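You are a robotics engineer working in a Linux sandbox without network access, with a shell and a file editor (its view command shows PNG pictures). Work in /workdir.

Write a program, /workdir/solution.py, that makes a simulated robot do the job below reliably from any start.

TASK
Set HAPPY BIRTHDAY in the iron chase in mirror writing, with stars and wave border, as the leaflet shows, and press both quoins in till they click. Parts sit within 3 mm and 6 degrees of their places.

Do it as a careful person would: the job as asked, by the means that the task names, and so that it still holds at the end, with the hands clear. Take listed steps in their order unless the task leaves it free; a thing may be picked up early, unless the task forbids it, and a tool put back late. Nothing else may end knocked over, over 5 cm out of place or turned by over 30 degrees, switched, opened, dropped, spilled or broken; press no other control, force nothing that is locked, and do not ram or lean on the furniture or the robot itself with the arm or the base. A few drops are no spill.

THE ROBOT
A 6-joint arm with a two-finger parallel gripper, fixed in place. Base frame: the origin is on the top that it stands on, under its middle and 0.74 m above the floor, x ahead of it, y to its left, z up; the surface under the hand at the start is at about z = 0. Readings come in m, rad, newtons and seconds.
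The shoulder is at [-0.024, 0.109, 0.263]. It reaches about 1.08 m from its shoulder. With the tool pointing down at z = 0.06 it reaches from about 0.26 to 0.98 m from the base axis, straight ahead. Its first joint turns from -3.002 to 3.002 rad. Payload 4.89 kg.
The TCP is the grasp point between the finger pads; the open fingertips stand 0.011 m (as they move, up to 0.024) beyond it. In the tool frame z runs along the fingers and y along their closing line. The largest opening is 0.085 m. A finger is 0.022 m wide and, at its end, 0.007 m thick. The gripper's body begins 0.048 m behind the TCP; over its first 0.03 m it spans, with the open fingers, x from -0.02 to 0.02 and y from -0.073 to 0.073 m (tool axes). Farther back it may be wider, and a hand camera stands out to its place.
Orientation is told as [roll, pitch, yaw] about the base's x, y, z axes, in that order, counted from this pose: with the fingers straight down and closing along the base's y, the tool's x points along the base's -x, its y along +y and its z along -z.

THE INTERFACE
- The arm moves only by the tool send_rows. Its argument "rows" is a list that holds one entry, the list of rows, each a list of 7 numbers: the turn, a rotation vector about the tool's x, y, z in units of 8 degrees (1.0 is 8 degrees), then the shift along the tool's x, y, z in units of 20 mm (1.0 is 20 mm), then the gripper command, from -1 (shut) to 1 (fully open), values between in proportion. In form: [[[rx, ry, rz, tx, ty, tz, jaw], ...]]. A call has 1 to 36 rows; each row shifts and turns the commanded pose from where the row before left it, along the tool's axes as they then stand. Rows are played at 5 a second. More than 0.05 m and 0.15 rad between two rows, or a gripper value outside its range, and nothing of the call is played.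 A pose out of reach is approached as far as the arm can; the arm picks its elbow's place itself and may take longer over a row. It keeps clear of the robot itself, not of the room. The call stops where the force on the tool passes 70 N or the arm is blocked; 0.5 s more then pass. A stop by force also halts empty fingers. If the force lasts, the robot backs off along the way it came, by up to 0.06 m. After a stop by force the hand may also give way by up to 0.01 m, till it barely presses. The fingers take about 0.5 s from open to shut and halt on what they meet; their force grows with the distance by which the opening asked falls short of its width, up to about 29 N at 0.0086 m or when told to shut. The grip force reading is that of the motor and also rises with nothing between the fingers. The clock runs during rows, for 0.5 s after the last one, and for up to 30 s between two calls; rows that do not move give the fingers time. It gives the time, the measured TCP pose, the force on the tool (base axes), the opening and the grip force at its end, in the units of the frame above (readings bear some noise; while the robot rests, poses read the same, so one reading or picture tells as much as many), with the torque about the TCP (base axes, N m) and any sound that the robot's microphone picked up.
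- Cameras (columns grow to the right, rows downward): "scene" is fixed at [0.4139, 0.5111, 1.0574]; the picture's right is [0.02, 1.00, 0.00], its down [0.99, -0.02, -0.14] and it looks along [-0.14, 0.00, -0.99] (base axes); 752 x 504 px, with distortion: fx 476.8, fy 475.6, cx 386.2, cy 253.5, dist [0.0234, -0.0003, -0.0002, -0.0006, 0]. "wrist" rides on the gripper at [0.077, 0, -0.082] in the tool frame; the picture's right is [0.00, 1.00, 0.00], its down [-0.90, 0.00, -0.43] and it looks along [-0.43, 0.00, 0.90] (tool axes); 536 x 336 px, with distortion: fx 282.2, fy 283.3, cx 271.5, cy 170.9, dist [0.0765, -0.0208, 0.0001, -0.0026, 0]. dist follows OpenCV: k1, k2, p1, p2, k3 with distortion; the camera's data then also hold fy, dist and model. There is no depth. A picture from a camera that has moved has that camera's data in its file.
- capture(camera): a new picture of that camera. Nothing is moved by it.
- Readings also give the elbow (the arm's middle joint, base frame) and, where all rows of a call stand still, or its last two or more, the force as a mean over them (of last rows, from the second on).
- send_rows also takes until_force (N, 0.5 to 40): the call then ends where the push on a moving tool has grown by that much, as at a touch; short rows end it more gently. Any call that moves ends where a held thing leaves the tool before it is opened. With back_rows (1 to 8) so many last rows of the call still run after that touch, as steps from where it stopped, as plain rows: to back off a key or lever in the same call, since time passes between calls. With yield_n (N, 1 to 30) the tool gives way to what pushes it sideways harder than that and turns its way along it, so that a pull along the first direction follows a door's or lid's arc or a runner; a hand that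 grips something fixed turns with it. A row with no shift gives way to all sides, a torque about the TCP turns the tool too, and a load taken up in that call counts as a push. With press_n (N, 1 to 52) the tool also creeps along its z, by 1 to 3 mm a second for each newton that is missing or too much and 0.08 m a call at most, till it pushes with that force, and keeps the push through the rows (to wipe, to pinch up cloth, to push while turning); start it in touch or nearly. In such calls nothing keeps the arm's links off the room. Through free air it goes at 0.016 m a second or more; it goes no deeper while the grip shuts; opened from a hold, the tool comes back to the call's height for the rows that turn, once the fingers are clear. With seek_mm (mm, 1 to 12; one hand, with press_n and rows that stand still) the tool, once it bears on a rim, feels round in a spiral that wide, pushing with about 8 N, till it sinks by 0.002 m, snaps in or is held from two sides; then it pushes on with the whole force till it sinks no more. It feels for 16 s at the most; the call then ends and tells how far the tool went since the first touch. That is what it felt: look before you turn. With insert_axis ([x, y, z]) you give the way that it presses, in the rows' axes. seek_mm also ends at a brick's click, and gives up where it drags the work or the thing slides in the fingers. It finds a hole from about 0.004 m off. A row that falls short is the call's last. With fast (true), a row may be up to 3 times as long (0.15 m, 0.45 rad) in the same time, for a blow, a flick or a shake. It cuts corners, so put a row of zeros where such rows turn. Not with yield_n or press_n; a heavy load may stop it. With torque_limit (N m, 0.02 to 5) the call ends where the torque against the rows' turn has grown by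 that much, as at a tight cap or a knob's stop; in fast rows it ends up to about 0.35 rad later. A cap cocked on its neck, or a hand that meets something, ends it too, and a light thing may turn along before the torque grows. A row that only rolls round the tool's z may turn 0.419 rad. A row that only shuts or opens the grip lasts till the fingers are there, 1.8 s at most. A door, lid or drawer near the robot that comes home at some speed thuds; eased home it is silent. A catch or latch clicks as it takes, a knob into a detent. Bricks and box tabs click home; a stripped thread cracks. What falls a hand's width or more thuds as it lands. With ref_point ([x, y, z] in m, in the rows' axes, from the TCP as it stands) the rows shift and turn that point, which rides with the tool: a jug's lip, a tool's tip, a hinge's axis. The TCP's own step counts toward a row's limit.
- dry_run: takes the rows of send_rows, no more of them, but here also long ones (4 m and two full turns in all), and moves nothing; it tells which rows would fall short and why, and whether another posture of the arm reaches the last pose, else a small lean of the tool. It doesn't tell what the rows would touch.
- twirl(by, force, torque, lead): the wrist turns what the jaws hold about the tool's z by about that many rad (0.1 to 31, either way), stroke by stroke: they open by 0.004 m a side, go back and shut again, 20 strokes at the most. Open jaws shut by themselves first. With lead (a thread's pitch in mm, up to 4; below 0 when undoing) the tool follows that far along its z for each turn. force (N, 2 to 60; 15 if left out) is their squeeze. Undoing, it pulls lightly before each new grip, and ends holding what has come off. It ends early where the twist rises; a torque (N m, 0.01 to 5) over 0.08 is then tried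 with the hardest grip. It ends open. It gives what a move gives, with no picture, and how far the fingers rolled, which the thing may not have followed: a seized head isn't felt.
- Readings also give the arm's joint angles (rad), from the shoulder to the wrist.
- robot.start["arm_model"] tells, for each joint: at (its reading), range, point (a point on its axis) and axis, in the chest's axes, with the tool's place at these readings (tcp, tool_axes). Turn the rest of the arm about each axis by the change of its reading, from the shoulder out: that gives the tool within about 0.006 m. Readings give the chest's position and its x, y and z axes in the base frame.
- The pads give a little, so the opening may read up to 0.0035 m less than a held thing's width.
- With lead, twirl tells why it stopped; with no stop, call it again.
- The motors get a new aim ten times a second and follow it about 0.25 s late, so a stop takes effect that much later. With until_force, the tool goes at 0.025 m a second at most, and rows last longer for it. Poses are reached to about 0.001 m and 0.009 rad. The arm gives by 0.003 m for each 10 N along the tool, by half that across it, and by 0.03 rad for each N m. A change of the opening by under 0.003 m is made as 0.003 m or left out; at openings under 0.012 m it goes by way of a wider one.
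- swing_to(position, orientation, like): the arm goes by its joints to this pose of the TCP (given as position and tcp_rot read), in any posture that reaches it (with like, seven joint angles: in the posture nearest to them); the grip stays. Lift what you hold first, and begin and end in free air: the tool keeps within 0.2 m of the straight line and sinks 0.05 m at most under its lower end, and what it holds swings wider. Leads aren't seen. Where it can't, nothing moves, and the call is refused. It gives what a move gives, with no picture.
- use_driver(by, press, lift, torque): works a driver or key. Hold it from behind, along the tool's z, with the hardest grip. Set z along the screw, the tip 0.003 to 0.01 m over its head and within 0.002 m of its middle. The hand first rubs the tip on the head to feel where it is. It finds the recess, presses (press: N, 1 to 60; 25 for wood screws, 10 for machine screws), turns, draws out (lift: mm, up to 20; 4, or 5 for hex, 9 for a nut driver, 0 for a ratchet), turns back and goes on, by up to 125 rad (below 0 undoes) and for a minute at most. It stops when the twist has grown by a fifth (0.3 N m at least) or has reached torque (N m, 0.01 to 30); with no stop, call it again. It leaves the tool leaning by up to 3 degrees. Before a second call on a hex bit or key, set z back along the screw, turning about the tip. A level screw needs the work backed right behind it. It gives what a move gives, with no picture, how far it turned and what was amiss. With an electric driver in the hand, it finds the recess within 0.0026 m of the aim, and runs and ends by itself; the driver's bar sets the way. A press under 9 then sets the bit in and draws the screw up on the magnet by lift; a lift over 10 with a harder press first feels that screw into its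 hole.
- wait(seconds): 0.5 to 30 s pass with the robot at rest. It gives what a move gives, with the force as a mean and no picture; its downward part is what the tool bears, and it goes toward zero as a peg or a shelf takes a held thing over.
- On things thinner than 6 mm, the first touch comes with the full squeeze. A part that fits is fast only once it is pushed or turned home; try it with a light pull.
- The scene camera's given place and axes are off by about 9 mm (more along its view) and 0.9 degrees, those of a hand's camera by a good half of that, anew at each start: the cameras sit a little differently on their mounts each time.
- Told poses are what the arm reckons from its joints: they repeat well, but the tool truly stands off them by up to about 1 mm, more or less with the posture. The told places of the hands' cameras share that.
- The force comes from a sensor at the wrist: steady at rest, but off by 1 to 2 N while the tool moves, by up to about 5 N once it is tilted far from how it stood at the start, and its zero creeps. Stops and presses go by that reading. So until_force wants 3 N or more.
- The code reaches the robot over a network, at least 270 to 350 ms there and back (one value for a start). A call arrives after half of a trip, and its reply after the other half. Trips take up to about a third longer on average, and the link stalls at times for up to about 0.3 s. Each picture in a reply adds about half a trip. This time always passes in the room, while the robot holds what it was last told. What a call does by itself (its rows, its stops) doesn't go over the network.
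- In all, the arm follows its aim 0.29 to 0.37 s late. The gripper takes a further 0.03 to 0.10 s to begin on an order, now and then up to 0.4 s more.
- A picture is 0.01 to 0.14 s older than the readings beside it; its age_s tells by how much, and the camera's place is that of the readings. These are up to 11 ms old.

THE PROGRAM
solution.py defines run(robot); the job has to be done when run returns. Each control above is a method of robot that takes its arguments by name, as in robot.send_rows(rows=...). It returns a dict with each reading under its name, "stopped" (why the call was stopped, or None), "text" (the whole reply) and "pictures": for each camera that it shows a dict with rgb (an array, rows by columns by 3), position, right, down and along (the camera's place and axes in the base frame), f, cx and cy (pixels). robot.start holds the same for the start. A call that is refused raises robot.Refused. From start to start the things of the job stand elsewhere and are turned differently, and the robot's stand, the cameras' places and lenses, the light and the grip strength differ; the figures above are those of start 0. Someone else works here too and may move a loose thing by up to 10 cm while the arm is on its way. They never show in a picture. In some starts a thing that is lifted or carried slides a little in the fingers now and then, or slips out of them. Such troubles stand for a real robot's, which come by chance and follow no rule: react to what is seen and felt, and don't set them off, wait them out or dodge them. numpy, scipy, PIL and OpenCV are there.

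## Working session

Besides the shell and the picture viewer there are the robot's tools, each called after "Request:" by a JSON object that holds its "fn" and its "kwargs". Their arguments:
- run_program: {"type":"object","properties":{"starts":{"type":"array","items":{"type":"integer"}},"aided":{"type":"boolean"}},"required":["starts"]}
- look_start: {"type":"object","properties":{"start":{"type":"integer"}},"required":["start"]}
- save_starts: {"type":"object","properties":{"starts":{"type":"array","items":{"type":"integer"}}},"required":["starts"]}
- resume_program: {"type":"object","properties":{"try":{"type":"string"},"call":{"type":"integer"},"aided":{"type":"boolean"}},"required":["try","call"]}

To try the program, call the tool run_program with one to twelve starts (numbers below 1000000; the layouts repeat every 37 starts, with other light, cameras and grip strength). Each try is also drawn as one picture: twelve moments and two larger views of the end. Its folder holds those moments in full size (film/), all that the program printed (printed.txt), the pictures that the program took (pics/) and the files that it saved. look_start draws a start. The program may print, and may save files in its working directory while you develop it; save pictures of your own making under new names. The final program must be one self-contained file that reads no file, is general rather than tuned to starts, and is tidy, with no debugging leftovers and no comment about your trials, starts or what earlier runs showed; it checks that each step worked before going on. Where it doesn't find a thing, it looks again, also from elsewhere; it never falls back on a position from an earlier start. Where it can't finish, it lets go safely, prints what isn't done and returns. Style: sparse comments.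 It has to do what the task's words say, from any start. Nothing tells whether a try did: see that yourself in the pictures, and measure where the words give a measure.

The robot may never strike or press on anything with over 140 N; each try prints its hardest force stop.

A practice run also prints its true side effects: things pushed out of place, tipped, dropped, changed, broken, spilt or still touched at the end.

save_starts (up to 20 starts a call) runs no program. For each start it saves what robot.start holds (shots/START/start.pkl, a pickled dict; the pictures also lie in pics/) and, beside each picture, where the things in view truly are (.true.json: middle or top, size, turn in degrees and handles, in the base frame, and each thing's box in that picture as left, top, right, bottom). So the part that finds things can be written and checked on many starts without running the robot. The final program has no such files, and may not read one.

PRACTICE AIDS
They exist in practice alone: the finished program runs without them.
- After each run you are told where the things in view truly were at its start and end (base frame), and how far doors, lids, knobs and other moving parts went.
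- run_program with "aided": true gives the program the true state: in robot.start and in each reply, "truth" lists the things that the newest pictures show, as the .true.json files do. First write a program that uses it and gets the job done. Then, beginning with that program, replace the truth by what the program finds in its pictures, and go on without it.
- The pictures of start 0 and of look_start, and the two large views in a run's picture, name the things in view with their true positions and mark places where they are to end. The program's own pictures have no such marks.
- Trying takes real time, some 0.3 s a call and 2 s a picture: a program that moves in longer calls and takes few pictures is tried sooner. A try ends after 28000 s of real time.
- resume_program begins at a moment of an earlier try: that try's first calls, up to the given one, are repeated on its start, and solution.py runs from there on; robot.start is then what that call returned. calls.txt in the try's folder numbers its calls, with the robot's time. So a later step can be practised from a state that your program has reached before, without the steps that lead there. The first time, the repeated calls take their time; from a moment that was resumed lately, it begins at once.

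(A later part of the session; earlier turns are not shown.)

```bash
cd /workdir && cat src/f_world.py
```

```text
def resting(kind, R, point, level):
    return pose(R, (*point[:2], level + np.abs(R[2]) @ kind.half))


def heading_of(T):
    return np.arctan2(T[1, 0], T[0, 0])


class Bench:
    """Where everything stands, as the wrist camera finds it."""

    STEP = 0.002

    def __init__(self, arm):
        self.arm, self.optics = arm, Optics()
        self.mount = inv(arm.tool) @ View(arm.robot.start["pictures"]["wrist"], self.optics).told
        self.board = self.chase = None
        self.surveyed = False
        self.views, self.loose, self.placed, self.locked = [], [], {}, set()

    @property
    def parts(self):
        return self.loose + list(self.placed.values())

    def boxes(self, but=None):
        return [part.box for part in self.parts if part is not but]

    def vacant(self, point):
        return all(box_distance(body, point) > 0.003 for body in self.boxes())

    def level(self, P):
        """The height of what lies under the points."""
        height = np.zeros(np.shape(P)[:-1])
        for body in (self.board, self.chase):
            over = (np.abs(apply(inv(body.pose), P)[..., :2]) < body.half[:2]).all(-1)
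            height = np.where(over, body.place[2] + body.half[2], height)
        return height

    def floors(self, point):
        """The heights on which a part at the point may rest."""
        level = float(self.level(point))
        return [level, level - DEPTH] if level > 0.012 else [level]

    def settle(self, part):
        """Lays the part flat on the bench or the board, where the pictures show it nearly so."""
        heights = np.sort(apply(part.pose, corners(part.half))[:, 2])[:4]
        level = self.level(part.place + corners((0.004, 0.004, 0))).max()
        even = np.ptp(self.level(apply(part.pose, corners(part.half + 0.003)))) == 0
        part.flat = np.ptp(heights) < (0.012 if even else 0.006) and abs(heights.mean() - level) < 0.008 and level < 0.012
        if part.flat:
            R = part.pose[:3, :3]
            part.pose = resting(part.kind, align(R @ part.up, EZ) @ R, part.place, level)
            part.fit((5, 3, 2, 2))
        return part

    def traces(self, views, voids):
        """The bench's cells, and how much each looks like a part that is not known yet."""
        P = apply(self.board.pose, grid((-0.52, 0.52), (-0.4, 0.196), self.STEP))
        level = self.level(P)
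        P[..., 2] = level + np.where(level > 0.02, 0.004, 0.011)
        label = box((*LABEL.min(0), 0.009), (*LABEL.max(0), 0.01), self.chase.pose)
        stack = []
        for view in views:
            warmth = view.warmth.copy()
            for T, half in [label, *voids, *self.boxes()]:
                hull = cv2.convexHull(view.project(apply(T, corners(half + 0.002))).astype(np.int32))
                cv2.fillConvexPoly(warmth, hull, 0.55)
            stack.append(np.where(view.sees(P, self.arm.STAND), view.pick(warmth, view.project(P)), np.nan))
        stack = np.array(stack)
        bare = (box_distance(self.board.box, P) > 0.008) & (level == 0)
        wood = mean_seen(np.clip((stack - np.where(bare, 0.55, 1.3)) / 0.5, 0, 1))
        ink = mean_seen(np.clip((np.where(level > 0, 0.55, -0.2) - stack) / 0.4, 0, 1))
        ink *= (level < 0.02) & (cv2.dilate(wood, np.ones((7, 7))) > 0.3)
        return P, np.minimum(wood + ink, 1) * (box_distance(self.arm.room[0], P) > -0.006)

    def spots(self, views, voids, bars=True):
        """Unexplained blobs as (middle, heading of the long side, whether it is a long bar)."""
        if not views:
            return []
        P, trace = self.traces(views, voids)

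        def bar(x, y):
            inside = (np.abs(x) < 0.074) & (np.abs(y) < 0.006)
            fringe = (np.abs(x) < 0.095) & (np.abs(y) < 0.025) & ((np.abs(x) > 0.085) | (np.abs(y) > 0.018))
            return inside / inside.sum() - 0.3 * fringe / fringe.sum()

        if bars and not any(part.kind is WAVE for part in self.parts):
            score, angle, cell = pattern_search([(trace, bar)], self.STEP, 0.1, np.arange(0, 180, 3) * DEG)[0]
            if score > 0.6:
                return [(P[cell], heading_of(self.board.pose) + angle, True)]
        smooth, found = cv2.GaussianBlur(trace, (0, 0), 3), []
        peaks = np.argwhere((smooth > 0.3) & (smooth == cv2.dilate(smooth, np.ones((11, 11)))))
        for cell in sorted(map(tuple, peaks), key=lambda cell: -smooth[cell]):
            middle = P[cell]
            for _ in range(3):
                near = norm((P - middle)[..., :2], axis=-1) < 0.022
                middle = np.average(P[near], 0, trace[near] ** 2)
            long = np.linalg.eigh(np.cov(P[near][:, :2].T, aweights=trace[near] ** 2))[1][:, 1]
            found.append((middle, np.arctan2(long[1], long[0]), False))
        return found

    def read_shape(self, kinds, turns, views, point, heading):
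        """The kind and turn that fit the silhouettes best, or None."""
        parts = [Part(kind, resting(kind, turn(EZ, heading) @ R, point, level), views).fit((8, 7, 6, 4, 3))
                 for kind in kinds for R in turns for level in self.floors(point)]
        ranking = []
        for part in sorted(parts, key=lambda part: -part.edges - 0.1 * part.inked())[:8]:
            P = apply(self.settle(part.fit((3, 2, 2))).pose, corners(part.half))
            adrift = abs((P[:, 2] - self.level(P)).min()) if not part.flat and self.level(P).max() < 0.012 else 0
            ranking.append((part.agreement() + 0.15 * part.inked() - 25 * max(adrift - 0.002, 0), part))
        score, best = max(ranking, key=lambda entry: entry[0])
        rival = max([s for s, part in ranking if part.pose[:3, 2] @ best.pose[:3, 2] < 0.8] + [0])
        best.sure = len(views) > 2 and score > max(rival + 0.08, 0.35)
        best.note = sorted([float(round(s, 2)) for s, _ in ranking])[::-1]
        return best if score > 0.2 else None

    def identify(self, views, point, heading, long):
        """What the pictures show at the spot, or None."""
        quarter = np.pi / 2
        if not views:
            return None
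        if long:
            bar = self.read_shape([WAVE.blank], [turn(EX, a) for a in np.arange(0, 360, 30) * DEG], views, point, heading)
            if bar:
                bar.kind = WAVE
                bar.fit((4, 3, 2, 2))
            return bar
        turns = [turn(EY, k * quarter) for k in range(4)]
        turns += [turn(EZ, k * quarter) @ turn(EX, quarter) for k in range(4)]
        patch = point + lattice((-0.004, 0, 0.004), (-0.004, 0, 0.004), (0.004,))
        if np.nanmedian(mosaic(views, "green", patch)) - self.optics.board_green > 0.22:
            return self.read_shape([QUOIN], turns, views, point, heading - quarter)
        uprights = [resting(TYPE["I"], np.eye(3), point, level) for level in self.floors(point)]
        part = max((read_face(views, T, np.arange(0, 360, 6) * DEG) for T in uprights), key=Part.likeness)
        if part.likeness() > 0.75:
            return self.settle(part)
        shape = self.read_shape(UNREAD, turns, views, point, heading - quarter)
        if shape and shape.inked() > 0:
            part = read_face(views, shape.pose, np.array([-6, 0, 6, 174, 180, 186]) * DEG)
            if part.sure:
                return self.settle(part)
        return shape

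    def snap(self, hidden=()):
        picture = self.arm.robot.capture(camera="wrist")["pictures"]["wrist"]
        return View(picture, self.optics, (self.arm.tool, self.arm.opening, hidden))

    def look(self, point, direction=-EZ, distance=0.15, q6=None):
        """Pictures the point from about that direction and distance; gives a list of one view, or of none."""
        arm, cameras, cost = self.arm, [], []
        side = unit(np.cross(direction, (0.3, 1, 0.1)))
        rolls = np.array([turn(EZ, a) @ DOWN for a in np.arange(0, 360, 15) * DEG])
        for off, round_about in [(0, 0), *lattice((12, 24, 36, 48), range(0, 360, 45))]:
            ray = turn(direction, round_about * DEG) @ turn(side, off * DEG) @ direction
            for far in (1, 1.2, 1.5):
                cameras += [pose(R, point - ray * distance * far) for R in align(-EZ, ray) @ rolls]
                cost += [off / 8 + 8 * (far - 1)] * len(rolls)
        tools = np.array(cameras) @ inv(self.mount)
        cost += 0.5 * arm.effort(tools) + 2 * tools[:, 2, 2]
        if q6 is not None:
            cost += 3 * np.abs(arm.model.solve(tools)[0][:, 5] - q6)
        cost[arm.clearance(tools, 0.085, self.boxes(), TRAVEL_FLOOR, arm.load) < 0.01] = np.inf
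        for k in np.argsort(cost)[:21:10]:
            if np.isfinite(cost[k]):
                try:
                    arm.travel(tools[k], self.boxes(), 0 if len(arm.load) else 0.085)
                except Trouble as trouble:
                    print("Trying another viewpoint:", trouble)
                    continue
                self.views.append(self.snap(arm.load))
                return self.views[-1:]
        return []

    def sweep(self, lanes):
        for y in lanes:
            stations = apply(self.board.pose, lattice(np.linspace(-0.36, 0.36, 5), (y,), (0,)))
            gaps = norm(stations - self.arm.tool[:3, 3], axis=1)
            for point in stations[::1 if gaps[0] < gaps[-1] else -1]:
                self.look(point, distance=0.25)

    def survey(self):
        """Pictures the whole bench, learns the camera, and finds the board, the chase and the parts."""
        arm, self.views = self.arm, []
        if not self.surveyed:
            self.board = Board(find_board(arm.robot.capture(camera="scene")["pictures"]["scene"]))
            arm.room = room_boxes(self.board.pose, Leaflet(self.board.pose), 0.035)
        self.sweep((-0.25, -0.07))
        self.board.views = self.views
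        if not self.surveyed:
            learn_colours(self.views, self.optics, self.board.pose)
            calibrate(self.views, self.optics, [self.board], (40, 40, 40, 30, 30, 20, 20, 12, 12, 8, 8, 5))
            if self.board.fit((4, 3)).edges < 0.3:
                raise Trouble("the board is not found")
            arm.room = room_boxes(self.board.pose, Leaflet(self.board.pose))
        self.sweep((0.1,))
        for point in apply(self.board.pose, lattice(np.arange(-0.42, 0.45, 0.06), np.arange(-0.32, 0.17, 0.06), (0.01,))):
            around = point + corners((0.025, 0.025, 0))
            free = min(box_distance(body, point) for body in arm.STAND) > 0.03
            if free and not np.any([view.sees(around) for view in self.views], 0).all():
                self.look(point, distance=0.25)
        if self.surveyed:
            self.board.fit((20, 12, 8, 5, 3))
            self.take_stock(self.views)
            return
        self.chase = find_chase(self.views, self.board.pose)
        for q6, distance in ((-2.4, 0.2), (-0.8, 0.27), (0.8, 0.2), (2.4, 0.27)):
            self.look(self.chase.place, distance=distance, q6=q6)
        self.chase = find_chase(self.views, self.board.pose)
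        calibrate(self.views, self.optics, [self.board, self.chase], (6, 5, 4, 3, 3, 2, 2))
        if self.chase.fit((2,)).edges < 0.25:
            raise Trouble("the chase is not found")
        self.surveyed = True
        arm.room = room_boxes(self.board.pose, find_leaflet(self.views, self.board.pose))
        self.find_parts()
        letters = [part for part in self.loose if part.flat and part.kind.glyph]
        calibrate(self.views, self.optics, [self.board, self.chase, *letters], (3, 3, 2, 2))
        for part in self.loose:
            part.fit((3, 2, 2))

    def search(self, point):
        """Looks afresh at the surroundings of the point and at the chase."""
        self.views = []
        for place in [point] * int(norm((point - self.chase.place)[:2]) > 0.02) + [self.chase.place]:
            for q6 in (-1.5, 1.5):
                self.look(place * (1, 1, 0), distance=0.26, q6=q6)
        self.take_stock(self.views)

    def take_stock(self, views):
        """Drops what the views do not bear out, and adds what is new in them."""
        if not self.follow_chase(views):
            found = find_chase(views, self.board.pose)
            if found.edges < 0.25:
                raise Trouble("the chase is not found")
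            self.move_chase(found.pose)
        for slot in [slot for slot in self.placed if slot.channel not in self.locked]:
            if self.seated(slot, views) is False and not self.checked_closely(slot):
                del self.placed[slot]
        for part in list(self.loose):
            near = best_views(views, part.place, self.boxes(part))
            if near and not (part.sure and self.confirm(part, near)):
                self.loose.remove(part)
        self.find_parts()

    def move_chase(self, T):
        for part in self.placed.values():
            part.pose = T @ inv(self.chase.pose) @ part.pose
        self.chase.pose = T

    def follow_chase(self, views, boxes=()):
        """Refits the chase near its known place, and tells whether it is there."""
        spread = (0.01, 0.01, 0.03, 0.004, 0.004, 0.002)
        chase = Chase(self.chase.pose, views).fit((8, 6, 4, 3, 2, 2), spread, boxes=[*boxes, *self.boxes()])
        self.last_chase = np.array([chase.edges, chase.ends_seen([*boxes, *self.boxes()])]) / 10
        found = chase.edges > 0.22 and chase.ends_seen([*boxes, *self.boxes()]) > 0.1
        if found:
            self.move_chase(chase.pose)
        return found

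    def confirm(self, part, views):
        """Refits a loose part, and tells whether it still lies about where it did."""
        if not views:
            return False
        spread = None if part.flat else (0.03, 0.03, 0.1, 0.004, 0.004, 0.001)
        seen = Part(part.kind, part.pose, views)
        seen.flat = part.flat
        seen.fit((8, 6, 4, 3, 2, 2), spread, boxes=self.boxes(part))
        self.last_seen = seen
        if seen.shown():
            part.pose = seen.pose
        return seen.shown()

    def seated(self, slot, views):
        """Whether the slot's part sits in its place; None if the views do not show the place."""
        part, target = self.placed[slot], self.chase.pose @ slot.seat
        views = best_views(views, target[:3, 3] + EZ * 0.008, ())
        if not views:
            return None
        seen = Part(part.kind, part.pose, views)
        seen.fit((6, 4, 3, 2, 2), (0.03, 0.03, 0.05, 0.003, 0.002, 0.002), target[:3, :3], self.boxes(part) + self.chase.bars)
        miss = untwist(inv(target) @ seen.pose)
        self.last_seen, self.last_miss = seen, miss
        if not seen.shown() or norm(miss[3:]) > 0.005 or norm(miss[:3]) > 6 * DEG:
            return False
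        part.pose = seen.pose
        return True

    def checked_closely(self, slot):
        """False if new pictures from close above show that the slot's part does not sit in its place."""
        seat, verdicts = self.chase.pose @ slot.seat, []
        for lean in (0, 0.4, -0.4):
            views = self.look(seat[:3, 3], unit(lean * seat[:3, 1] - EZ), 0.17)
            self.follow_chase(views)
            verdicts.append(self.seated(slot, views))
            log("closely", slot.kind.name, verdicts, self.last_seen, self.last_miss)
            if verdicts[-1]:
                return True
        return False not in verdicts

    def misread(self, part, view):
        """Corrects a loose block, and says so, if the view plainly shows another letter or the same one turned round."""
        if part.kind not in TYPE.values():
            return False
        read = proofread(Part(part.kind, part.pose, [view]))
        turned = read.pose[:3, 1] @ part.pose[:3, 1] < 0 and part.kind.name not in SYMMETRIC
        wrong = read.sure and (read.kind is not part.kind or turned)
        if wrong:
            log("MISREAD", part, read)
            self.loose[self.loose.index(part)] = self.settle(read)
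        return wrong

    def reread(self, parts):
        """Studies the parts anew from close by."""
        for part in parts:
            self.loose.remove(part)
            self.loose += filter(None, [self.study(part.place, heading_of(part.pose) + np.pi / 2, False)])

    def find_parts(self):
        voids = []
        for _ in range(5):
            spots = self.spots(self.views, voids)
            if not spots:
                break
            while spots:
                spot = spots.pop(np.argmin([norm(point - self.arm.tool[:3, 3]) for point, *_ in spots]))
                if self.vacant(spot[0]):
                    part = self.identify(best_views(self.views, spot[0], self.boxes()), *spot)
                    part = part if part and part.certain else self.study(*spot)
                    if part and self.vacant(part.place):
                        self.loose.append(part)
                    else:
                        voids.append(box(spot[0] - 0.02, spot[0] + 0.02))

    def study(self, point, heading, long):
        """Looks closely from one side after another till it is plain what lies at the spot; None if nothing does."""
        distance = 0.2 if long else 0.15
        views = self.look(point, distance=distance)
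        near = [spot for spot in self.spots(views, (), long) if norm((spot[0] - point)[:2]) < 0.03]
        point, heading, long = min(near, key=lambda spot: norm(spot[0] - point), default=(point, heading, long))
        part = self.identify(views, point, heading, long)
        if not near and not (part and part.kind.glyph and part.likeness() > 0.75 and self.vacant(part.place)):
            return None
        sides = (0, 180, 90, 270) if part and part.kind is QUOIN else (90, 270, 0, 180)
        for side in sides:
            if part and part.certain:
                break
            views += self.look(point, unit(turn(EZ, heading + side * DEG) @ EX * 1.1 - EZ), distance)
            part = self.identify(views, point, heading, long)
        return part or Part(CLUTTER, resting(CLUTTER, np.eye(3), point, float(self.level(point))))
```

```bash
cd /workdir && cat src/g_plan.py
```

```text
HOVER = 0.055
HALF_TURN = pose(turn(EZ, np.pi))


class Slot:
    """A part's place in the chase's frame."""

    def __init__(self, kind, channel, x):
        self.kind, self.channel = kind, channel
        self.seat = pose(p=(x, CHANNELS[channel][:, 1].mean(), FLOOR + kind.half[2]))


def forme():
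    """The slots in the order of work. In mirror writing each line begins at the right."""
    slots, quoins, end = [], [], CHANNELS[0][:, 0].max()
    for channel, line in enumerate(("*HAPPY*", "BIRTHDAY")):
        edge = end
        for letter in line:
            slots.append(Slot(TYPE[letter], channel, edge - TYPE[letter].half[0]))
            edge -= 2 * TYPE[letter].half[0]
        quoins.append(Slot(QUOIN, channel, (edge - end) / 2))
    return slots + [Slot(WAVE, 2, 0)] + quoins


class Grasp:
    """A tool pose in the part's frame, with the part's width between the fingers; askew, it takes the corners."""

    def __init__(self, tool, width, margin=0.006, askew=False):
        self.tool, self.width, self.opening, self.askew = tool, width, width + 2 * margin, askew


def hover(T):
    """The pose from which open fingers come beside a part: from above, or from behind if it is a tall one."""
    raised = np.array(T)
    raised[..., :3, 3] += HOVER * np.where(T[..., 2:3, 3] > 0.055, -T[..., :3, 2], unit(EZ - T[..., 2:3, 1] * T[..., :3, 1]))
    return raised


def as_balls(half, T):
    P = lattice(*[np.linspace(-h, h, int(h / 0.012) + 2) for h in half])
    return np.c_[apply(T, P), np.zeros(len(P))]


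def displacement(half, a, b):
    return norm(apply(a, corners(half)) - apply(b, corners(half)), axis=1).max()


def headroom(part, tools, width, up):
    """How far the hand stays above the part's lowest point when that direction of the part is up."""
    balls = hand_balls(width)
    heights = (up @ tools[:, :3, :3]) @ balls[:, :3].T + (tools[:, :3, 3] @ up)[:, None] - balls[:, 3]
    return heights.min(1) + np.abs(up) @ part.half


def one_per_turn(poses, costs):
    """The index of the cheapest pose of each orientation, the cheapest first; infinite costs are left out."""
    best = {}
    for k in np.argsort(costs)[:np.isfinite(costs).sum()]:
        best.setdefault(poses[k][:3, :3].tobytes(), k)
    return list(best.values())


def turns_to_upright(kind, up):
    if up[2] or (kind is WAVE and up[1]):
        return 0 if up[2] > 0 else 2
    return 1


@cache
def grasps(kind, axis):
    """Tool poses that close along the axis and cover enough of the part, with a cost for each."""
    low, high = np.r_[-kind.half[:2], kind.flank.min() if axis == 0 else -kind.half[2]], np.r_[kind.half[:2], kind.flank.max()]
    face = lattice(*[(0,) if k == axis else np.arange(low[k] + 0.001, high[k], 0.002) for k in range(3)])
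    tips = lattice(*[(0,) if k == axis else np.linspace(-h - 0.002, h + 0.002, 19) for k, h in enumerate(kind.half)])
    y, tools, costs = np.eye(3)[axis], [], []
    for angle in np.arange(0, 360, 10) * DEG:
        z = turn(y, angle) @ np.roll(y, 1)
        x = np.cross(y, z)
        offset = face - tips[:, None]
        covered = (np.abs(offset @ x) < 0.011) & (np.abs(offset @ z + 0.015) < 0.015)
        area = covered.sum(1) * 4
        lever = norm(covered @ face, axis=1) / np.maximum(covered.sum(1), 1)
        for k in np.flatnonzero((area > 55) & (lever < 0.036)):
            T = pose(np.c_[x, y, z], tips[k] - z * fingertip(2 * kind.half[axis]))
            tools += [T, T @ HALF_TURN]
            costs += [300 / min(area[k], 260) + lever[k] / 0.03 + (axis == 2) * 0.5] * 2
    return np.array(tools), np.array(costs)


class Planner:
    """Chooses how to take a part, and where to put it down if it cannot go straight into the chase."""

    def __init__(self, bench):
        self.bench, self.arm = bench, bench.arm

    def obstacles(self, part):
        return [self.bench.board.box, *self.bench.chase.bars, *self.bench.boxes(part)]

    def room_for(self, tools, grasp, boxes):
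        """The hand's least clearance while it comes down to the poses and shuts."""
        gap = self.arm.clearance(tools, grasp.width, boxes)
        for share in (0, 0.3, 1):
            free = gap > 0
            if free.any():
                raised = tools[free] + share * (hover(tools[free]) - tools[free])
                gap[free] = np.minimum(gap[free], self.arm.clearance(raised, grasp.opening, boxes))
        return gap

    def setting_grasps(self, kind, slot):
        """Grasps from above that leave the part's right side free and can reach the slot, if one is given."""
        width, found = 2 * kind.half[1], []
        for pitch in np.array([0, -10, 10, -20, 20]) * DEG:
            tip = np.array([0 if kind is WAVE else kind.half[0] - 0.013, 0, kind.half[2] - 0.0095 + 0.011 * abs(pitch)])
            for roll in (0, np.pi):
                R = turn(EY, pitch) @ turn(EZ, roll) @ DOWN
                tool = pose(R, tip - R[:, 2] * fingertip(width))
                put = self.bench.chase.pose @ slot.seat @ tool if slot else None
                if not slot or self.arm.clearance([put, hover(put)], width).min() > 0.002:
                    found += [Grasp(tool, width, margin) for margin in (0.006, 0.003)]
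            if found:
                break
        return found

    def setting_grasp(self, part, slot):
        """The best grasp that takes the part straight to the slot, or None; a part may count as turned round."""
        options = []
        for T in (part.pose, part.pose @ HALF_TURN) if part.kind in (TYPE["I"], QUOIN, WAVE) else (part.pose,):
            for grasp in self.setting_grasps(part.kind, slot):
                ends = np.array([T, self.bench.chase.pose @ slot.seat]) @ grasp.tool
                if self.room_for(ends[:1], grasp, self.obstacles(part))[0] > 0.002:
                    roll = np.ptp(self.arm.model.solve(ends)[0][:, 5])
                    options.append((self.arm.effort(ends)[0] + roll + 10 * (grasp.opening < grasp.width + 0.01), grasp, T))
        if not options:
            return None
        _, grasp, part.pose = min(options, key=lambda option: option[0])
        return grasp

    def pickups(self, part, T, up, skew):
        """For each direction the best grasp that takes the part at the pose T and can land it with its axis up upward."""
        options = []
        for axis in range(3):
            width = 2 * part.half @ np.abs(turn(up, skew)[:, axis])
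            if up[axis] or abs(T[2, axis]) > 0.6 or width > 0.06:
                continue
            tools, costs = grasps(part.kind, axis)
            tools = pose(turn(up, skew)) @ tools
            lean, landing_lean = -tools[:, :3, 2] @ T[2, :3], -tools[:, :3, 2] @ up
            keep = (lean > 0.3) & (landing_lean > 0.3)
            tools, costs = tools[keep], (costs + 2 * (1 - lean) + 2 * (1 - landing_lean))[keep]
            above = headroom(part, tools, width, up)
            keep = (above > 0.002) & (headroom(part, tools, width, T[2, :3]) > 0.0015)
            tools, costs, above = tools[keep], costs[keep], above[keep]
            if not keep.any():
                continue
            for margin in (0.006, 0.003):
                taken, jaws = T @ tools, Grasp(None, width, margin)
                gap = self.room_for(taken, jaws, self.obstacles(part))
                gap[self.arm.clearance(taken, jaws.opening, [(T, part.half)]) < 0.001] = 0
                gap[self.arm.clearance(hover(taken), jaws.opening, [(T, part.half)]) < 0.008] = 0
                total = costs + 0.1 * self.arm.effort(taken) + (margin < 0.006)
                total += np.maximum(0.004 - gap, 0) / 0.002 + np.maximum(0.004 - above, 0) / 0.002
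                options += [(total[k], Grasp(tools[k], width, margin, skew != 0)) for k in np.flatnonzero(gap > 0.0015)]
        return [options[k][1] for k in one_per_turn([grasp.tool for _, grasp in options], [c for c, _ in options])]

    def landings(self, part, up):
        """Free, level places for the part with its axis up upward, with a cost for each."""
        bench = self.bench
        spots = lattice(np.arange(-0.3, 0.35, 0.03), np.arange(-0.3, 0.11, 0.03), (0,))
        places = apply(bench.board.pose, spots)
        turns = np.array([turn(EZ, a) @ align(up, EZ) for a in np.arange(0, 360, 30) * DEG])
        reach = norm(places[:, :2] - self.arm.model.origin[:2], axis=1)
        levels = bench.level(places)
        poses = np.array([resting(part.kind, R, p, level) for p, level in zip(places, levels) for R in turns])
        cost = np.repeat(3 * norm(places - bench.chase.place, axis=1) + 20 * (reach - 0.58) ** 2 + (levels == 0), len(turns))
        halo = as_balls((part.half + 0.015) * (up == 0), np.eye(4))[:, :3]
        P = halo @ poses[:, :3, :3].transpose(0, 2, 1) + poses[:, None, :3, 3]
        level = bench.level(P)
        P[..., 2] = 0.015
        gap = np.min([box_distance(body, P).min(1) for body in [bench.chase.box, *bench.boxes(part), *self.arm.STAND]], 0)
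        keep = (np.ptp(level, axis=1) == 0) & (gap > 0.012)
        return poses[keep], (cost + np.maximum(0.04 - gap, 0) / 0.015)[keep]

    def transfers(self, part, T, up, slot, skew=0):
        """Yields grasps, each with a pose in which it can put the part down; an upright part can be set from there."""
        options = self.pickups(part, T, up, skew)
        if not options:
            return
        boxes, (poses, cost) = self.obstacles(part), self.landings(part, up)
        if up[2] > 0:
            free = np.zeros(len(poses), bool)
            for grasp in self.setting_grasps(part.kind, slot)[::2]:
                taken = poses @ grasp.tool
                free |= (self.room_for(taken, grasp, boxes) > 0.005) & (self.arm.clearance(hover(taken), grasp.opening) > 0.02)
            poses, cost = poses[free], cost[free]
        for grasp in options if len(poses) else ():
            put = poses @ grasp.tool
            good = self.arm.clearance(hover(put), grasp.opening, boxes, 0.02) > 0.012
            good &= self.arm.clearance(put, grasp.width, boxes) > 0.0015
            good &= self.arm.clearance(put, grasp.width + 0.008, boxes) > 0.0015
            q = self.arm.model.solve(np.array([T @ grasp.tool, *put]))[0]
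            total = cost + 0.2 * np.abs(q[1:] - q[0]).max(1) + 2 * np.maximum(np.abs(q[1:, 5]) - 2.6, 0)
            for k in one_per_turn(poses, np.where(good, total, np.inf))[::2]:
                if self.arm.clearance([hover(put[k])], grasp.opening, [(poses[k], part.half)]) > 0.009:
                    yield grasp, poses[k]

    def transfer(self, part, slot, T=None, moves=4):
        """The first grasp and landing of a way to get the part upright and free to be set; None if there is none."""
        T = part.pose if T is None else T
        now = Part(part.kind, T).up
        turns = turns_to_upright(part.kind, now)
        ups = [[EZ], [EZ], [EX, -EX]][turns]
        for up in ups + [now] * (0 < turns < moves):
            for grasp, landing in islice(self.transfers(part, T, up, slot), 10):
                if up[2] > 0 or self.transfer(part, slot, landing, turns_to_upright(part.kind, up)):
                    return grasp, landing
        return None

    def fetch(self, part, slot):
        """A grasp askew to the part's sides, with a landing, for a part that the hand cannot face squarely."""
        skews = np.array([12, -12, 24, -24, 36, -36, 45, -45]) * DEG
        return next((plan for skew in skews for plan in self.transfers(part, part.pose, part.up, slot, skew)), None)

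    def pushers(self, part, way, reach):
        """Tool poses in which the shut fingertips stand a little behind the part, the most upright first."""
        side, bottom = np.cross(EZ, way), part.place[2] - np.abs(part.pose[2, :3]) @ part.half
        heading = turn(EZ, np.arctan2(way[1], way[0])) @ DOWN
        leans = sorted(lattice((0, -15, 15, -30, 30), (0, -15, 15, -30, 30)) * DEG, key=norm)
        turns = np.array([turn(way, a) @ turn(side, b) @ turn(EZ, k * np.pi / 2) @ heading for a, b in leans for k in range(4)])
        tips = lattice((-0.011, 0.011), (-0.007, 0.007), (fingertip(0),)) @ turns.transpose(0, 2, 1)
        places = (part.place - way * (reach + 0.008)) * (1, 1, 0) - (tips.mean(1) @ side)[:, None] * side
        places -= (tips @ way).max(1)[:, None] * way + tips[..., 2].min(1)[:, None] * EZ
        heights = [h for h in bottom + np.array([0.004, 0.008, 0.012]) if h < 2 * part.place[2] - bottom - 0.004]
        return np.array([pose(R, p + EZ * h) for R, p in zip(turns, places) for h in heights])

    def shove(self, part, slot):
        """The ends of a push that brings the part to where it can be taken, or None."""
        T, boxes = part.pose, self.obstacles(part)
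        body = as_balls(part.half - 0.002, T)[:, :3]
        ways = [(unit(T[:3, k] * (s, s, 0)), part.half[k]) for k in range(3) for s in (1, -1) if abs(T[2, k]) < 0.6]
        for length in (0.03, 0.05, 0.08, 0.12, 0.16, 0.21, 0.26, 0.31, 0.37):
            for way, reach in ways:
                track = np.linspace(0, length, int(length / 0.01) + 1)[:, None] * way
                if min(box_distance(other, body + track[:, None]).min() for other in boxes + self.arm.room + self.arm.STAND) < -0.001:
                    continue
                if np.ptp(self.bench.level(part.place + track)) > 0:
                    continue
                tools = self.pushers(part, way, reach)
                tools = tools[self.room_for(tools, Grasp(None, 0, 0), [part.box, *boxes]) > 0.002]
                for d in track + way * 0.008:
                    if len(tools):
                        tools = tools[self.arm.clearance([shifted(tool, d) for tool in tools], 0, boxes) > 0.002]
                if len(tools) and self.transfer(part, slot, shifted(T, way * (length - 0.015))):
                    return tools[0], shifted(tools[0], way * (length + 0.008))
        return None
```

```bash
cd /workdir && cat src/h_job.py src/dev_tail.py
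```

```text
class Compositor:
    """Carries out the job, slot by slot."""

    def __init__(self, robot):
        self.arm = Arm(robot)
        self.bench = Bench(self.arm)
        self.planner = Planner(self.bench)
        self.slots = forme()
        self.held = self.grasp = self.in_hand = None
        self.focus, self.proofed = None, False

    @property
    def empty(self):
        return [slot for slot in self.slots if slot not in self.bench.placed]

    @property
    def unlocked(self):
        return [slot for slot in self.slots if slot.kind is QUOIN and slot.channel not in self.bench.locked]

    @property
    def gripping(self):
        return self.held is not None and abs(self.arm.opening - self.grasp.width) < 0.005

    def touched(self, path, **options):
        """Follows the path; tells whether a touch ended the move."""
        stopped = self.arm.follow(path, **options)
        if stopped and any(reason in stopped for reason in ("left the tool", "blocked", "out of reach")):
            if "left the tool" not in stopped:
                log("SHUN", self.arm.state["text"][:400], np.array(self.arm.state["joint angles"]).tolist())
                self.arm.shun(path[-1])
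            raise Trouble(stopped)
        return bool(stopped)

    def feel(self, goal, force, step=0.001):
        return self.touched(self.arm.line(self.arm.aim, goal, step), until_force=force)

    def rise(self):
        self.touched(self.arm.line(self.arm.aim, hover(self.arm.aim), 0.015))

    def take(self, part, grasp):
        """Picks the part up; gives False if a last look shows that the plan has to be made anew."""
        arm, bench, planned = self.arm, self.bench, part.pose
        self.focus = part.place
        arm.travel(hover(planned @ grasp.tool), bench.boxes(), grasp.opening)
        view = bench.snap()
        ok = bench.confirm(part, [view])
        log("confirm", part.kind.name, ok, bench.last_seen, untwist(inv(planned) @ bench.last_seen.pose))
        if not ok and not bench.confirm(part, bench.look(part.place)):
            bench.loose.remove(part)
            raise Trouble(f"'{part.kind.name}' is not where it was")
        if displacement(part.half, part.pose, planned) > 0.004 or (ok and bench.misread(part, view)):
            return False
        goal = part.pose @ grasp.tool
        if not ok:
            arm.travel(hover(goal), bench.boxes(), grasp.opening)
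        bench.loose.remove(part)
        self.touched([hover(goal), *arm.line(hover(goal), goal, 0.005)], until_force=8)
        if norm((arm.tool - goal)[:3, 3]) > 0.003:
            arm.shun(goal)
            raise Trouble("the fingers met something")
        in_hand = inv(arm.tool) @ part.pose
        arm.grip(0)
        log("grip", arm.opening, grasp.width, untwist(inv(goal) @ arm.tool))
        least = 2 * part.half.min() if grasp.askew else grasp.width
        if not least - 0.0045 < arm.opening < grasp.width + 0.0045:
            arm.grip(max(grasp.opening, arm.opening + 0.008))
            arm.shun(goal)
            raise Trouble(f"'{part.kind.name}' is not between the fingers as planned")
        R, p = in_hand[:3, :3], in_hand[:3, 3]
        closing = EY if grasp.askew else R[:, np.abs(R[1]).argmax()]
        self.held, self.grasp, grasp.width = part, grasp, arm.opening
        self.hold(pose(align(closing * np.sign(closing[1]), EY) @ R, p * (1, 0, 1)))
        self.rise()
        return True

    def hold(self, in_hand):
        self.in_hand, self.arm.load = in_hand, as_balls(self.held.half, in_hand)

    def inspect(self):
        """Pictures the held part, and notes it if it has slid between the fingers."""
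        view, tool, part = self.bench.snap(), self.arm.tool, self.held
        if not self.gripping:
            raise Trouble("the held thing left the tool")
        seen = Part(part.kind, tool @ self.in_hand, [view])
        seen.fit((12, 10, 7, 5, 3, 2, 2), (0.002, 0.1, 0.002, 0.003, 0.001, 0.003), tool[:3, :3])
        slid = departure(inv(tool) @ seen.pose, self.in_hand)
        log("inspect", seen.shown(), seen, slid)
        if seen.shown() and (norm(slid[3:]) > 0.004 or abs(slid[1]) > (0.03 if part.kind is WAVE else 0.12)):
            self.hold(nudged(self.in_hand, slid * (0, 1, 0, 1, 0, 1)))
            log("SLID")
        return view

    def let_go(self):
        T = self.arm.tool @ self.in_hand
        self.held, self.arm.load = None, np.zeros((0, 4))
        self.arm.grip(self.grasp.width + 0.008)
        self.rise()
        return T

    def put_down(self, landing):
        arm, bench, part = self.arm, self.bench, self.held
        arm.travel(hover(landing @ inv(self.in_hand)), bench.boxes())
        self.inspect()
        self.focus, goal = landing[:3, 3], landing @ inv(self.in_hand)
        self.touched([hover(goal), *arm.line(hover(goal), shifted(goal, 0.007 * EZ), 0.005)], until_force=8)
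        if (arm.tool - goal)[2, 3] > 0.011:
            raise Trouble("something is in the way of putting a part down")
        self.feel(shifted(goal, -0.006 * EZ), 3)
        T = self.let_go()
        long = T[:3, int(part.kind is not WAVE)]
        if part.kind is WAVE and abs(long[2]) > 0.9:
            part.pose, part.flat = resting(WAVE, landing[:3, :3], T[:3, 3], float(bench.level(T[:3, 3]))), True
        else:
            bench.views = []
            part = bench.study(T[:3, 3], np.arctan2(long[1], long[0]), part.kind is WAVE)
        log("staged", part, part and part.up, untwist(inv(landing) @ T))
        if part is None:
            raise Trouble("a part is not where it was put down")
        part.staged = True
        bench.loose.append(part)

    def push(self, part, start, end):
        """Pushes the part along with the shut fingertips, then finds it again."""
        arm, bench = self.arm, self.bench
        self.focus = part.place
        arm.travel(hover(start), bench.boxes(), 0)
        bench.loose.remove(part)
        if self.feel(start, 6, 0.005):
            arm.shun(start)
            raise Trouble("the fingers met something")
        hit = self.feel(end, 6, 0.005)
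        way = (arm.tool - start)[:3, 3]
        log("pushed", hit, way)
        self.touched([shifted(arm.aim, -0.004 * unit(way))])
        self.rise()
        self.focus = part.place + way
        bench.search(self.focus)

    def steer(self, goal, normal):
        """Trims the hand's place across the normal till it reads as the goal does."""
        arm = self.arm
        for _ in range(3):
            miss = (goal - arm.tool)[:3, 3]
            miss -= normal * (miss @ normal)
            if norm(miss) < 0.001 and abs(miss @ self.bench.chase.pose[:3, 1]) < 0.0003:
                break
            self.touched([shifted(arm.aim, 0.8 * miss)])

    def offset(self, slot, point=(0, 0, 0)):
        """How far a point of the held part is from where it belongs, in the chase's axes."""
        return apply(inv(self.bench.chase.pose @ slot.seat) @ self.arm.tool @ self.in_hand, point) - point

    def sink(self, slot, height, point):
        """Lowers the held part till the point is that far above its place, feeling for the channel on the way."""
        arm, normal = self.arm, self.bench.chase.pose[:3, 2]
        for force in (4, 8):
            if self.offset(slot, point)[2] > height + 0.003:
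                hit = self.feel(shifted(arm.aim, normal * (height - self.offset(slot, point)[2])), force)
                log("sink", force, hit, self.offset(slot, point), arm.state["force"])
        if self.offset(slot, point)[2] > DEPTH - 0.0035:
            self.touched([arm.aim] * 3, press_n=8, seek_mm=3, insert_axis=list(-normal @ arm.aim[:3, :3]))
            log("seek", str(arm.state["stopped"])[:40], self.offset(slot, point))
        return self.offset(slot, point)[2] < DEPTH - 0.0035

    def slide(self, slot):
        """Slides the held part to the right till it touches."""
        right = self.bench.chase.pose[:3, 0]
        for force in (3, 6):
            hit = self.feel(shifted(self.arm.aim, right * (0.002 - self.offset(slot)[0])), force)
            log("slide", hit, self.offset(slot), np.round(self.arm.state["force"] @ self.bench.chase.pose[:3, :3], 1).tolist())
            if self.offset(slot)[0] > -0.0015:
                break

    def insert(self, slot):
        """Lowers the held part a little left of its place and slides it home; the wave goes in right end first."""
        arm, bench, kind = self.arm, self.bench, slot.kind
        tip = np.array([1, 0, -1]) * kind.half
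        lead = pose(p=(-0.005 * (kind is not QUOIN), 0, 0))

        def tilted(degrees):
            return pose(p=tip) @ pose(turn(EY, degrees * DEG * (kind is WAVE))) @ pose(p=-tip)

        def held_at(height):
            return bench.chase.pose @ slot.seat @ pose(p=EZ * height) @ lead @ tilted(4) @ inv(self.in_hand)

        for _ in range(3):
            arm.travel(held_at(0.04), bench.boxes())
            self.focus = bench.chase.place
            view = self.inspect()
            slid = departure(self.in_hand, inv(self.grasp.tool))
            if norm(slid[3:]) > 0.009 or norm(slid[:3]) > 0.2:
                raise Trouble(f"'{kind.name}' has slid between the fingers")
            before = bench.chase.pose
            found = bench.follow_chase([view], [(arm.tool @ self.in_hand, kind.half)])
            log("chase", bench.last_chase, untwist(inv(before) @ bench.chase.pose))
            if not found and not bench.follow_chase(bench.look(bench.chase.place, distance=0.22)):
                raise Trouble("the chase is not where it was")
            if not found:
                arm.travel(held_at(0.04), bench.boxes())
            normal, brink = bench.chase.pose[:3, 2], held_at(DEPTH + 0.004)
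            self.touched([held_at(0.035), *arm.line(held_at(0.035), brink, 0.005)], until_force=7)
            log("brink", bool(arm.state["stopped"]), self.offset(slot, tip))
            if self.offset(slot, tip)[2] < DEPTH + 0.008:
                self.steer(brink, normal)
                if self.sink(slot, 0.004 if kind is WAVE else -0.001, tip):
                    break
            self.touched(arm.line(arm.aim, shifted(arm.aim, 0.03 * normal), 0.01))
        else:
            raise Trouble(f"'{kind.name}' does not go into its channel")
        if kind is WAVE:
            self.slide(slot)
            start = arm.aim @ self.in_hand
            hit = self.touched([start @ tilted(-a) @ inv(self.in_hand) for a in np.linspace(0, 4, 13)], until_force=8)
            log("level", hit, self.offset(slot, tip), self.offset(slot, tip * (-1, 1, 1)), arm.state["moment"])
            self.feel(shifted(arm.aim, -normal * (self.offset(slot)[2] + 0.002)), 8)
            log("down", self.offset(slot, tip), self.offset(slot, tip * (-1, 1, 1)), arm.state["moment"])
        elif kind is not QUOIN:
            self.touched([shifted(arm.aim, normal * 0.0015)])
            self.slide(slot)
        part, self.proofed = self.held, False
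        self.let_go()
        part.pose, bench.placed[slot] = bench.chase.pose @ slot.seat, part
        view = bench.snap()
        bench.follow_chase([view])
        ok = bench.seated(slot, [view])
        log("seated", kind.name, ok, bench.last_seen, bench.last_miss, bench.last_chase)
        if not ok and not bench.checked_closely(slot):
            del bench.placed[slot]
            raise Trouble(f"'{kind.name}' does not sit in its place")

    def press(self, slot):
        """Presses the quoin in with the shut fingertips till it clicks."""
        arm, bench = self.arm, self.bench
        self.focus, clicks = bench.chase.place, arm.clicks
        top = bench.chase.pose @ slot.seat @ pose(p=(-0.001, 0, QUOIN.half[2] + 0.01))
        turns = lattice((0, -12, 12), (0, -12, 12), (90, -90)) * DEG
        tools = np.array([top @ pose(turn(EX, a) @ turn(EY, b) @ turn(EZ, c) @ DOWN) for a, b, c in turns])
        tools = tools @ pose(p=-EZ * fingertip(0))
        blocked = np.minimum(arm.clearance(tools, 0), arm.clearance(hover(tools), 0)) < 0.002
        goal = tools[(arm.effort(tools) + 100 * blocked + 60 * norm(turns[:, :2], axis=1)).argmin()]
        arm.travel(hover(goal), bench.boxes(), 0)
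        if not self.feel(goal, 8, 0.005):
            self.steer(goal, top[:3, 2])
            self.feel(shifted(arm.aim, -0.014 * top[:3, 2]), 6)
        for force in (25, 35, 45):
            self.touched([arm.aim] * 8, press_n=force)
            log("press", force, apply(inv(bench.chase.pose @ slot.seat), apply(arm.tool, EZ * fingertip(0))), arm.state["force"])
            if arm.clicks > clicks:
                bench.locked.add(slot.channel)
                break
        self.rise()
        if slot.channel not in bench.locked:
            raise Trouble("the quoin did not click")

    def shift(self, part):
        """Moves the part to a free place, turning it toward upright; else pushes it, or makes room round it."""
        bench, planner = self.bench, self.planner
        wanted = {slot.kind: slot for slot in reversed(self.empty)}
        slot = wanted.get(part.kind)
        plan = planner.transfer(part, slot)
        if not plan:
            stroke = planner.shove(part, slot)
            if stroke:
                log("shove", part, part.pose[2, :3], apply(inv(self.bench.board.pose), part.place))
                self.push(part, *stroke)
                return
        neighbours = [other for other in bench.loose if other is not part and (other.kind in wanted or other.kind in UNREAD)
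                      and not other.staged and box_distance(part.box, other.place) < 0.09]
        mover = part
        while not plan and neighbours:
            mover = min(neighbours, key=lambda other: box_distance(part.box, other.place))
            neighbours.remove(mover)
            plan = planner.transfer(mover, wanted.get(mover.kind))
        if not plan:
            mover, plan = part, planner.fetch(part, slot)
        if not plan:
            part.sure, self.focus = False, part.place
            self.arm.shunned.clear()
            raise Trouble(f"'{part.kind.name}' cannot be taken where it lies")
        grasp, landing = plan
        log("shift", mover, mover.pose[2, :3], apply(inv(self.bench.board.pose), mover.place), "lean", -(mover.pose @ grasp.tool)[2, 2], -(landing @ grasp.tool)[2, 2], "to", landing[2, :3], apply(inv(self.bench.board.pose), landing[:3, 3]), "ASKEW" * bool(grasp.askew))
        if self.take(mover, grasp):
            self.put_down(landing)

    def candidates(self, slot):
        """The loose parts of the slot's kind, or else the blocks that are not read yet."""
        fitting = [part for part in self.bench.loose if part.kind is slot.kind]
        unread = [part for part in self.bench.loose if part.kind in UNREAD and slot.kind in TYPE.values()]
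        return sorted(fitting or unread, key=lambda part: (not part.staged, norm(part.place - self.bench.chase.place)))

    def fill(self, slot):
        """Takes the next step toward filling the slot."""
        if not self.candidates(slot):
            have, need = ([thing.kind for thing in things] for things in (self.bench.loose, self.empty))
            self.bench.reread([part for part in self.bench.loose if have.count(part.kind) > need.count(part.kind)])
        fitting = self.candidates(slot)
        if not fitting:
            self.focus = None
            raise Trouble(f"'{slot.kind.name}' is not found")
        for part in fitting:
            grasp = part.kind is slot.kind and part.up[2] > 0 and self.planner.setting_grasp(part, slot)
            if grasp:
                if self.take(part, grasp):
                    self.insert(slot)
                return
        self.shift(fitting[0])

    def step(self):
        bench = self.bench
        strays = [part for part in bench.loose if part.kind is not CLUTTER and bench.level(part.place) > 0.012]
        if strays and self.empty:
            self.shift(min(strays, key=lambda part: part.place @ bench.chase.pose[:3, 0]))
        elif self.empty:
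            self.fill(self.empty[0])
        elif not self.proofed:
            bench.search(bench.chase.place)
            self.proofed = True
        else:
            self.press(self.unlocked[0])

    def lift_clear(self):
        arm = self.arm
        if not self.gripping:
            self.held, arm.load = None, np.zeros((0, 4))
        height = arm.aim[2, 3]
        if height < 0.06 or (height < 0.16 and arm.clearance([hover(arm.aim)], arm.opening) > 0.002):
            arm.move(hover(arm.aim), 0.015)

    def free_hand(self):
        if self.gripping:
            arm, part = self.arm, self.held
            poses, cost = self.planner.landings(part, self.held.up)
            put, boxes = poses @ inv(self.in_hand), self.planner.obstacles(part)
            cost += 100 * (np.minimum(arm.clearance(put, self.grasp.opening, boxes), arm.clearance(hover(put), self.grasp.opening, boxes)) < 0.001)
            self.put_down(poses[(cost + 0.2 * arm.effort(put)).argmin()])

    def recover(self, everywhere):
        """Finds out afresh how things stand, and ends with an empty hand."""
        self.lift_clear()
        if everywhere or self.focus is None:
            self.bench.survey()
        else:
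            self.bench.search(self.focus)
        for part in self.bench.loose:
            log("part", part, apply(inv(self.bench.board.pose), part.place), part.pose[2, :3])
        if self.held and not self.gripping:
            raise Trouble("the held thing left the tool")
        self.free_hand()

    def work(self):
        """Goes on as long as it gets further."""
        best, idle, lost = 0, 0, True
        while idle < 36 and (self.empty or self.unlocked):
            try:
                if lost:
                    self.recover(idle > 18)
                else:
                    self.step()
                idle, lost = idle + 1, False
            except (Trouble, ValueError, self.arm.robot.Refused) as trouble:
                print("Looking again:", trouble)
                log("trouble", self.arm.state["time"], "" if isinstance(trouble, Trouble) else traceback.format_exc())
                if self.held and not self.gripping:
                    self.focus = self.arm.tool[:3, 3]
                idle, lost = idle + 3, True
            done = len(self.bench.placed) + len(self.bench.locked)
            if done > best:
                best, idle = done, 0
                self.arm.shunned.clear()

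    def retire(self):
        """Lets go, lifts the hand clear and tells what is not done."""
        arm, bench = self.arm, self.bench
        try:
            self.lift_clear()
            self.free_hand()
        except (Trouble, arm.robot.Refused):
            if self.gripping:
                arm.move(shifted(arm.aim, -EZ * arm.aim[2, 3]), 0.003, until_force=4)
                self.let_go()
        if bench.surveyed:
            views = bench.look(bench.chase.place, distance=0.22)
            if bench.follow_chase(views):
                for slot in list(bench.placed):
                    if bench.seated(slot, views) is False and not bench.checked_closely(slot):
                        del bench.placed[slot]
                    log("final", slot.kind.name, bench.last_seen, bench.last_miss)
        for slot in self.empty:
            print(f"Not done: '{slot.kind.name}' is not set in line {slot.channel + 1}.")
        for slot in self.unlocked:
            print(f"Not done: the quoin of line {slot.channel + 1} is not pressed in.")
        if not self.empty and not self.unlocked:
            print("The forme is set, and both quoins have clicked.")


def run(robot):
    job = Compositor(robot)
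    try:
        job.work()
    finally:
        job.retire()


# ---- development wrapper ----
import pickle, time, traceback
np.set_printoptions(precision=1, suppress=True, linewidth=200)
_job = run
_LOG = []


def _fmt(x):
    if isinstance(x, Part):
        like = f" L{x.likeness():.2f}" if x.kind.glyph and x.views else ""
        return f"<{x.kind.name}{round(x.half[0]*2e3) if x.kind.name=='?' else ''} e{x.edges:.2f}{like} v{len(x.views)}{' sure'*bool(x.sure)}{' flat'*bool(x.flat)} {getattr(x,'note',[])[:4] or ''}>"
    if isinstance(x, np.ndarray):
        return str(x * 1e3) if np.abs(x).max() < 1.01 else str(x)
    if isinstance(x, float):
        return f"{x*1e3:.1f}m" if abs(x) < 0.1 else f"{x:.2f}"
    return str(x)


_OUT = []
_print = print


def print(*a):
    _OUT.append(" ".join(map(str, (len(_LOG), *a))))


def log(*a):
    print(*map(_fmt, a))


class _Spy:
    def __init__(self, robot):
        self._r, self.start, self.Refused = robot, robot.start, robot.Refused

    def __getattr__(self, name):
        def call(**k):
            r = getattr(self._r, name)(**k)
            _LOG.append((name, k, r))
            if r.get("heard"):
                log("HEARD", r["heard"])
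            return r
        return call


def run(robot):
    t0 = time.process_time()
    try:
        _job(_Spy(robot))
    except Exception:
        print(traceback.format_exc())
    print("time", [r["time"] for *_, r in _LOG if "time" in r][-1], "cpu", round(time.process_time() - t0), "calls", len(_LOG), "pictures", sum(n == "capture" for n, *_ in _LOG))
    open("out.txt", "w").write("\n".join(_OUT))
    _print(sum("Looking again" in x for x in _OUT), "troubles;", *_OUT[-2:])
    if type(robot).__name__ != "Replay":
        for _, _, r in _LOG:
            for p in r.get("pictures", {}).values():
                p.pop("rgb")
        pickle.dump((robot.start, _LOG), open("log.pkl", "wb"))
```

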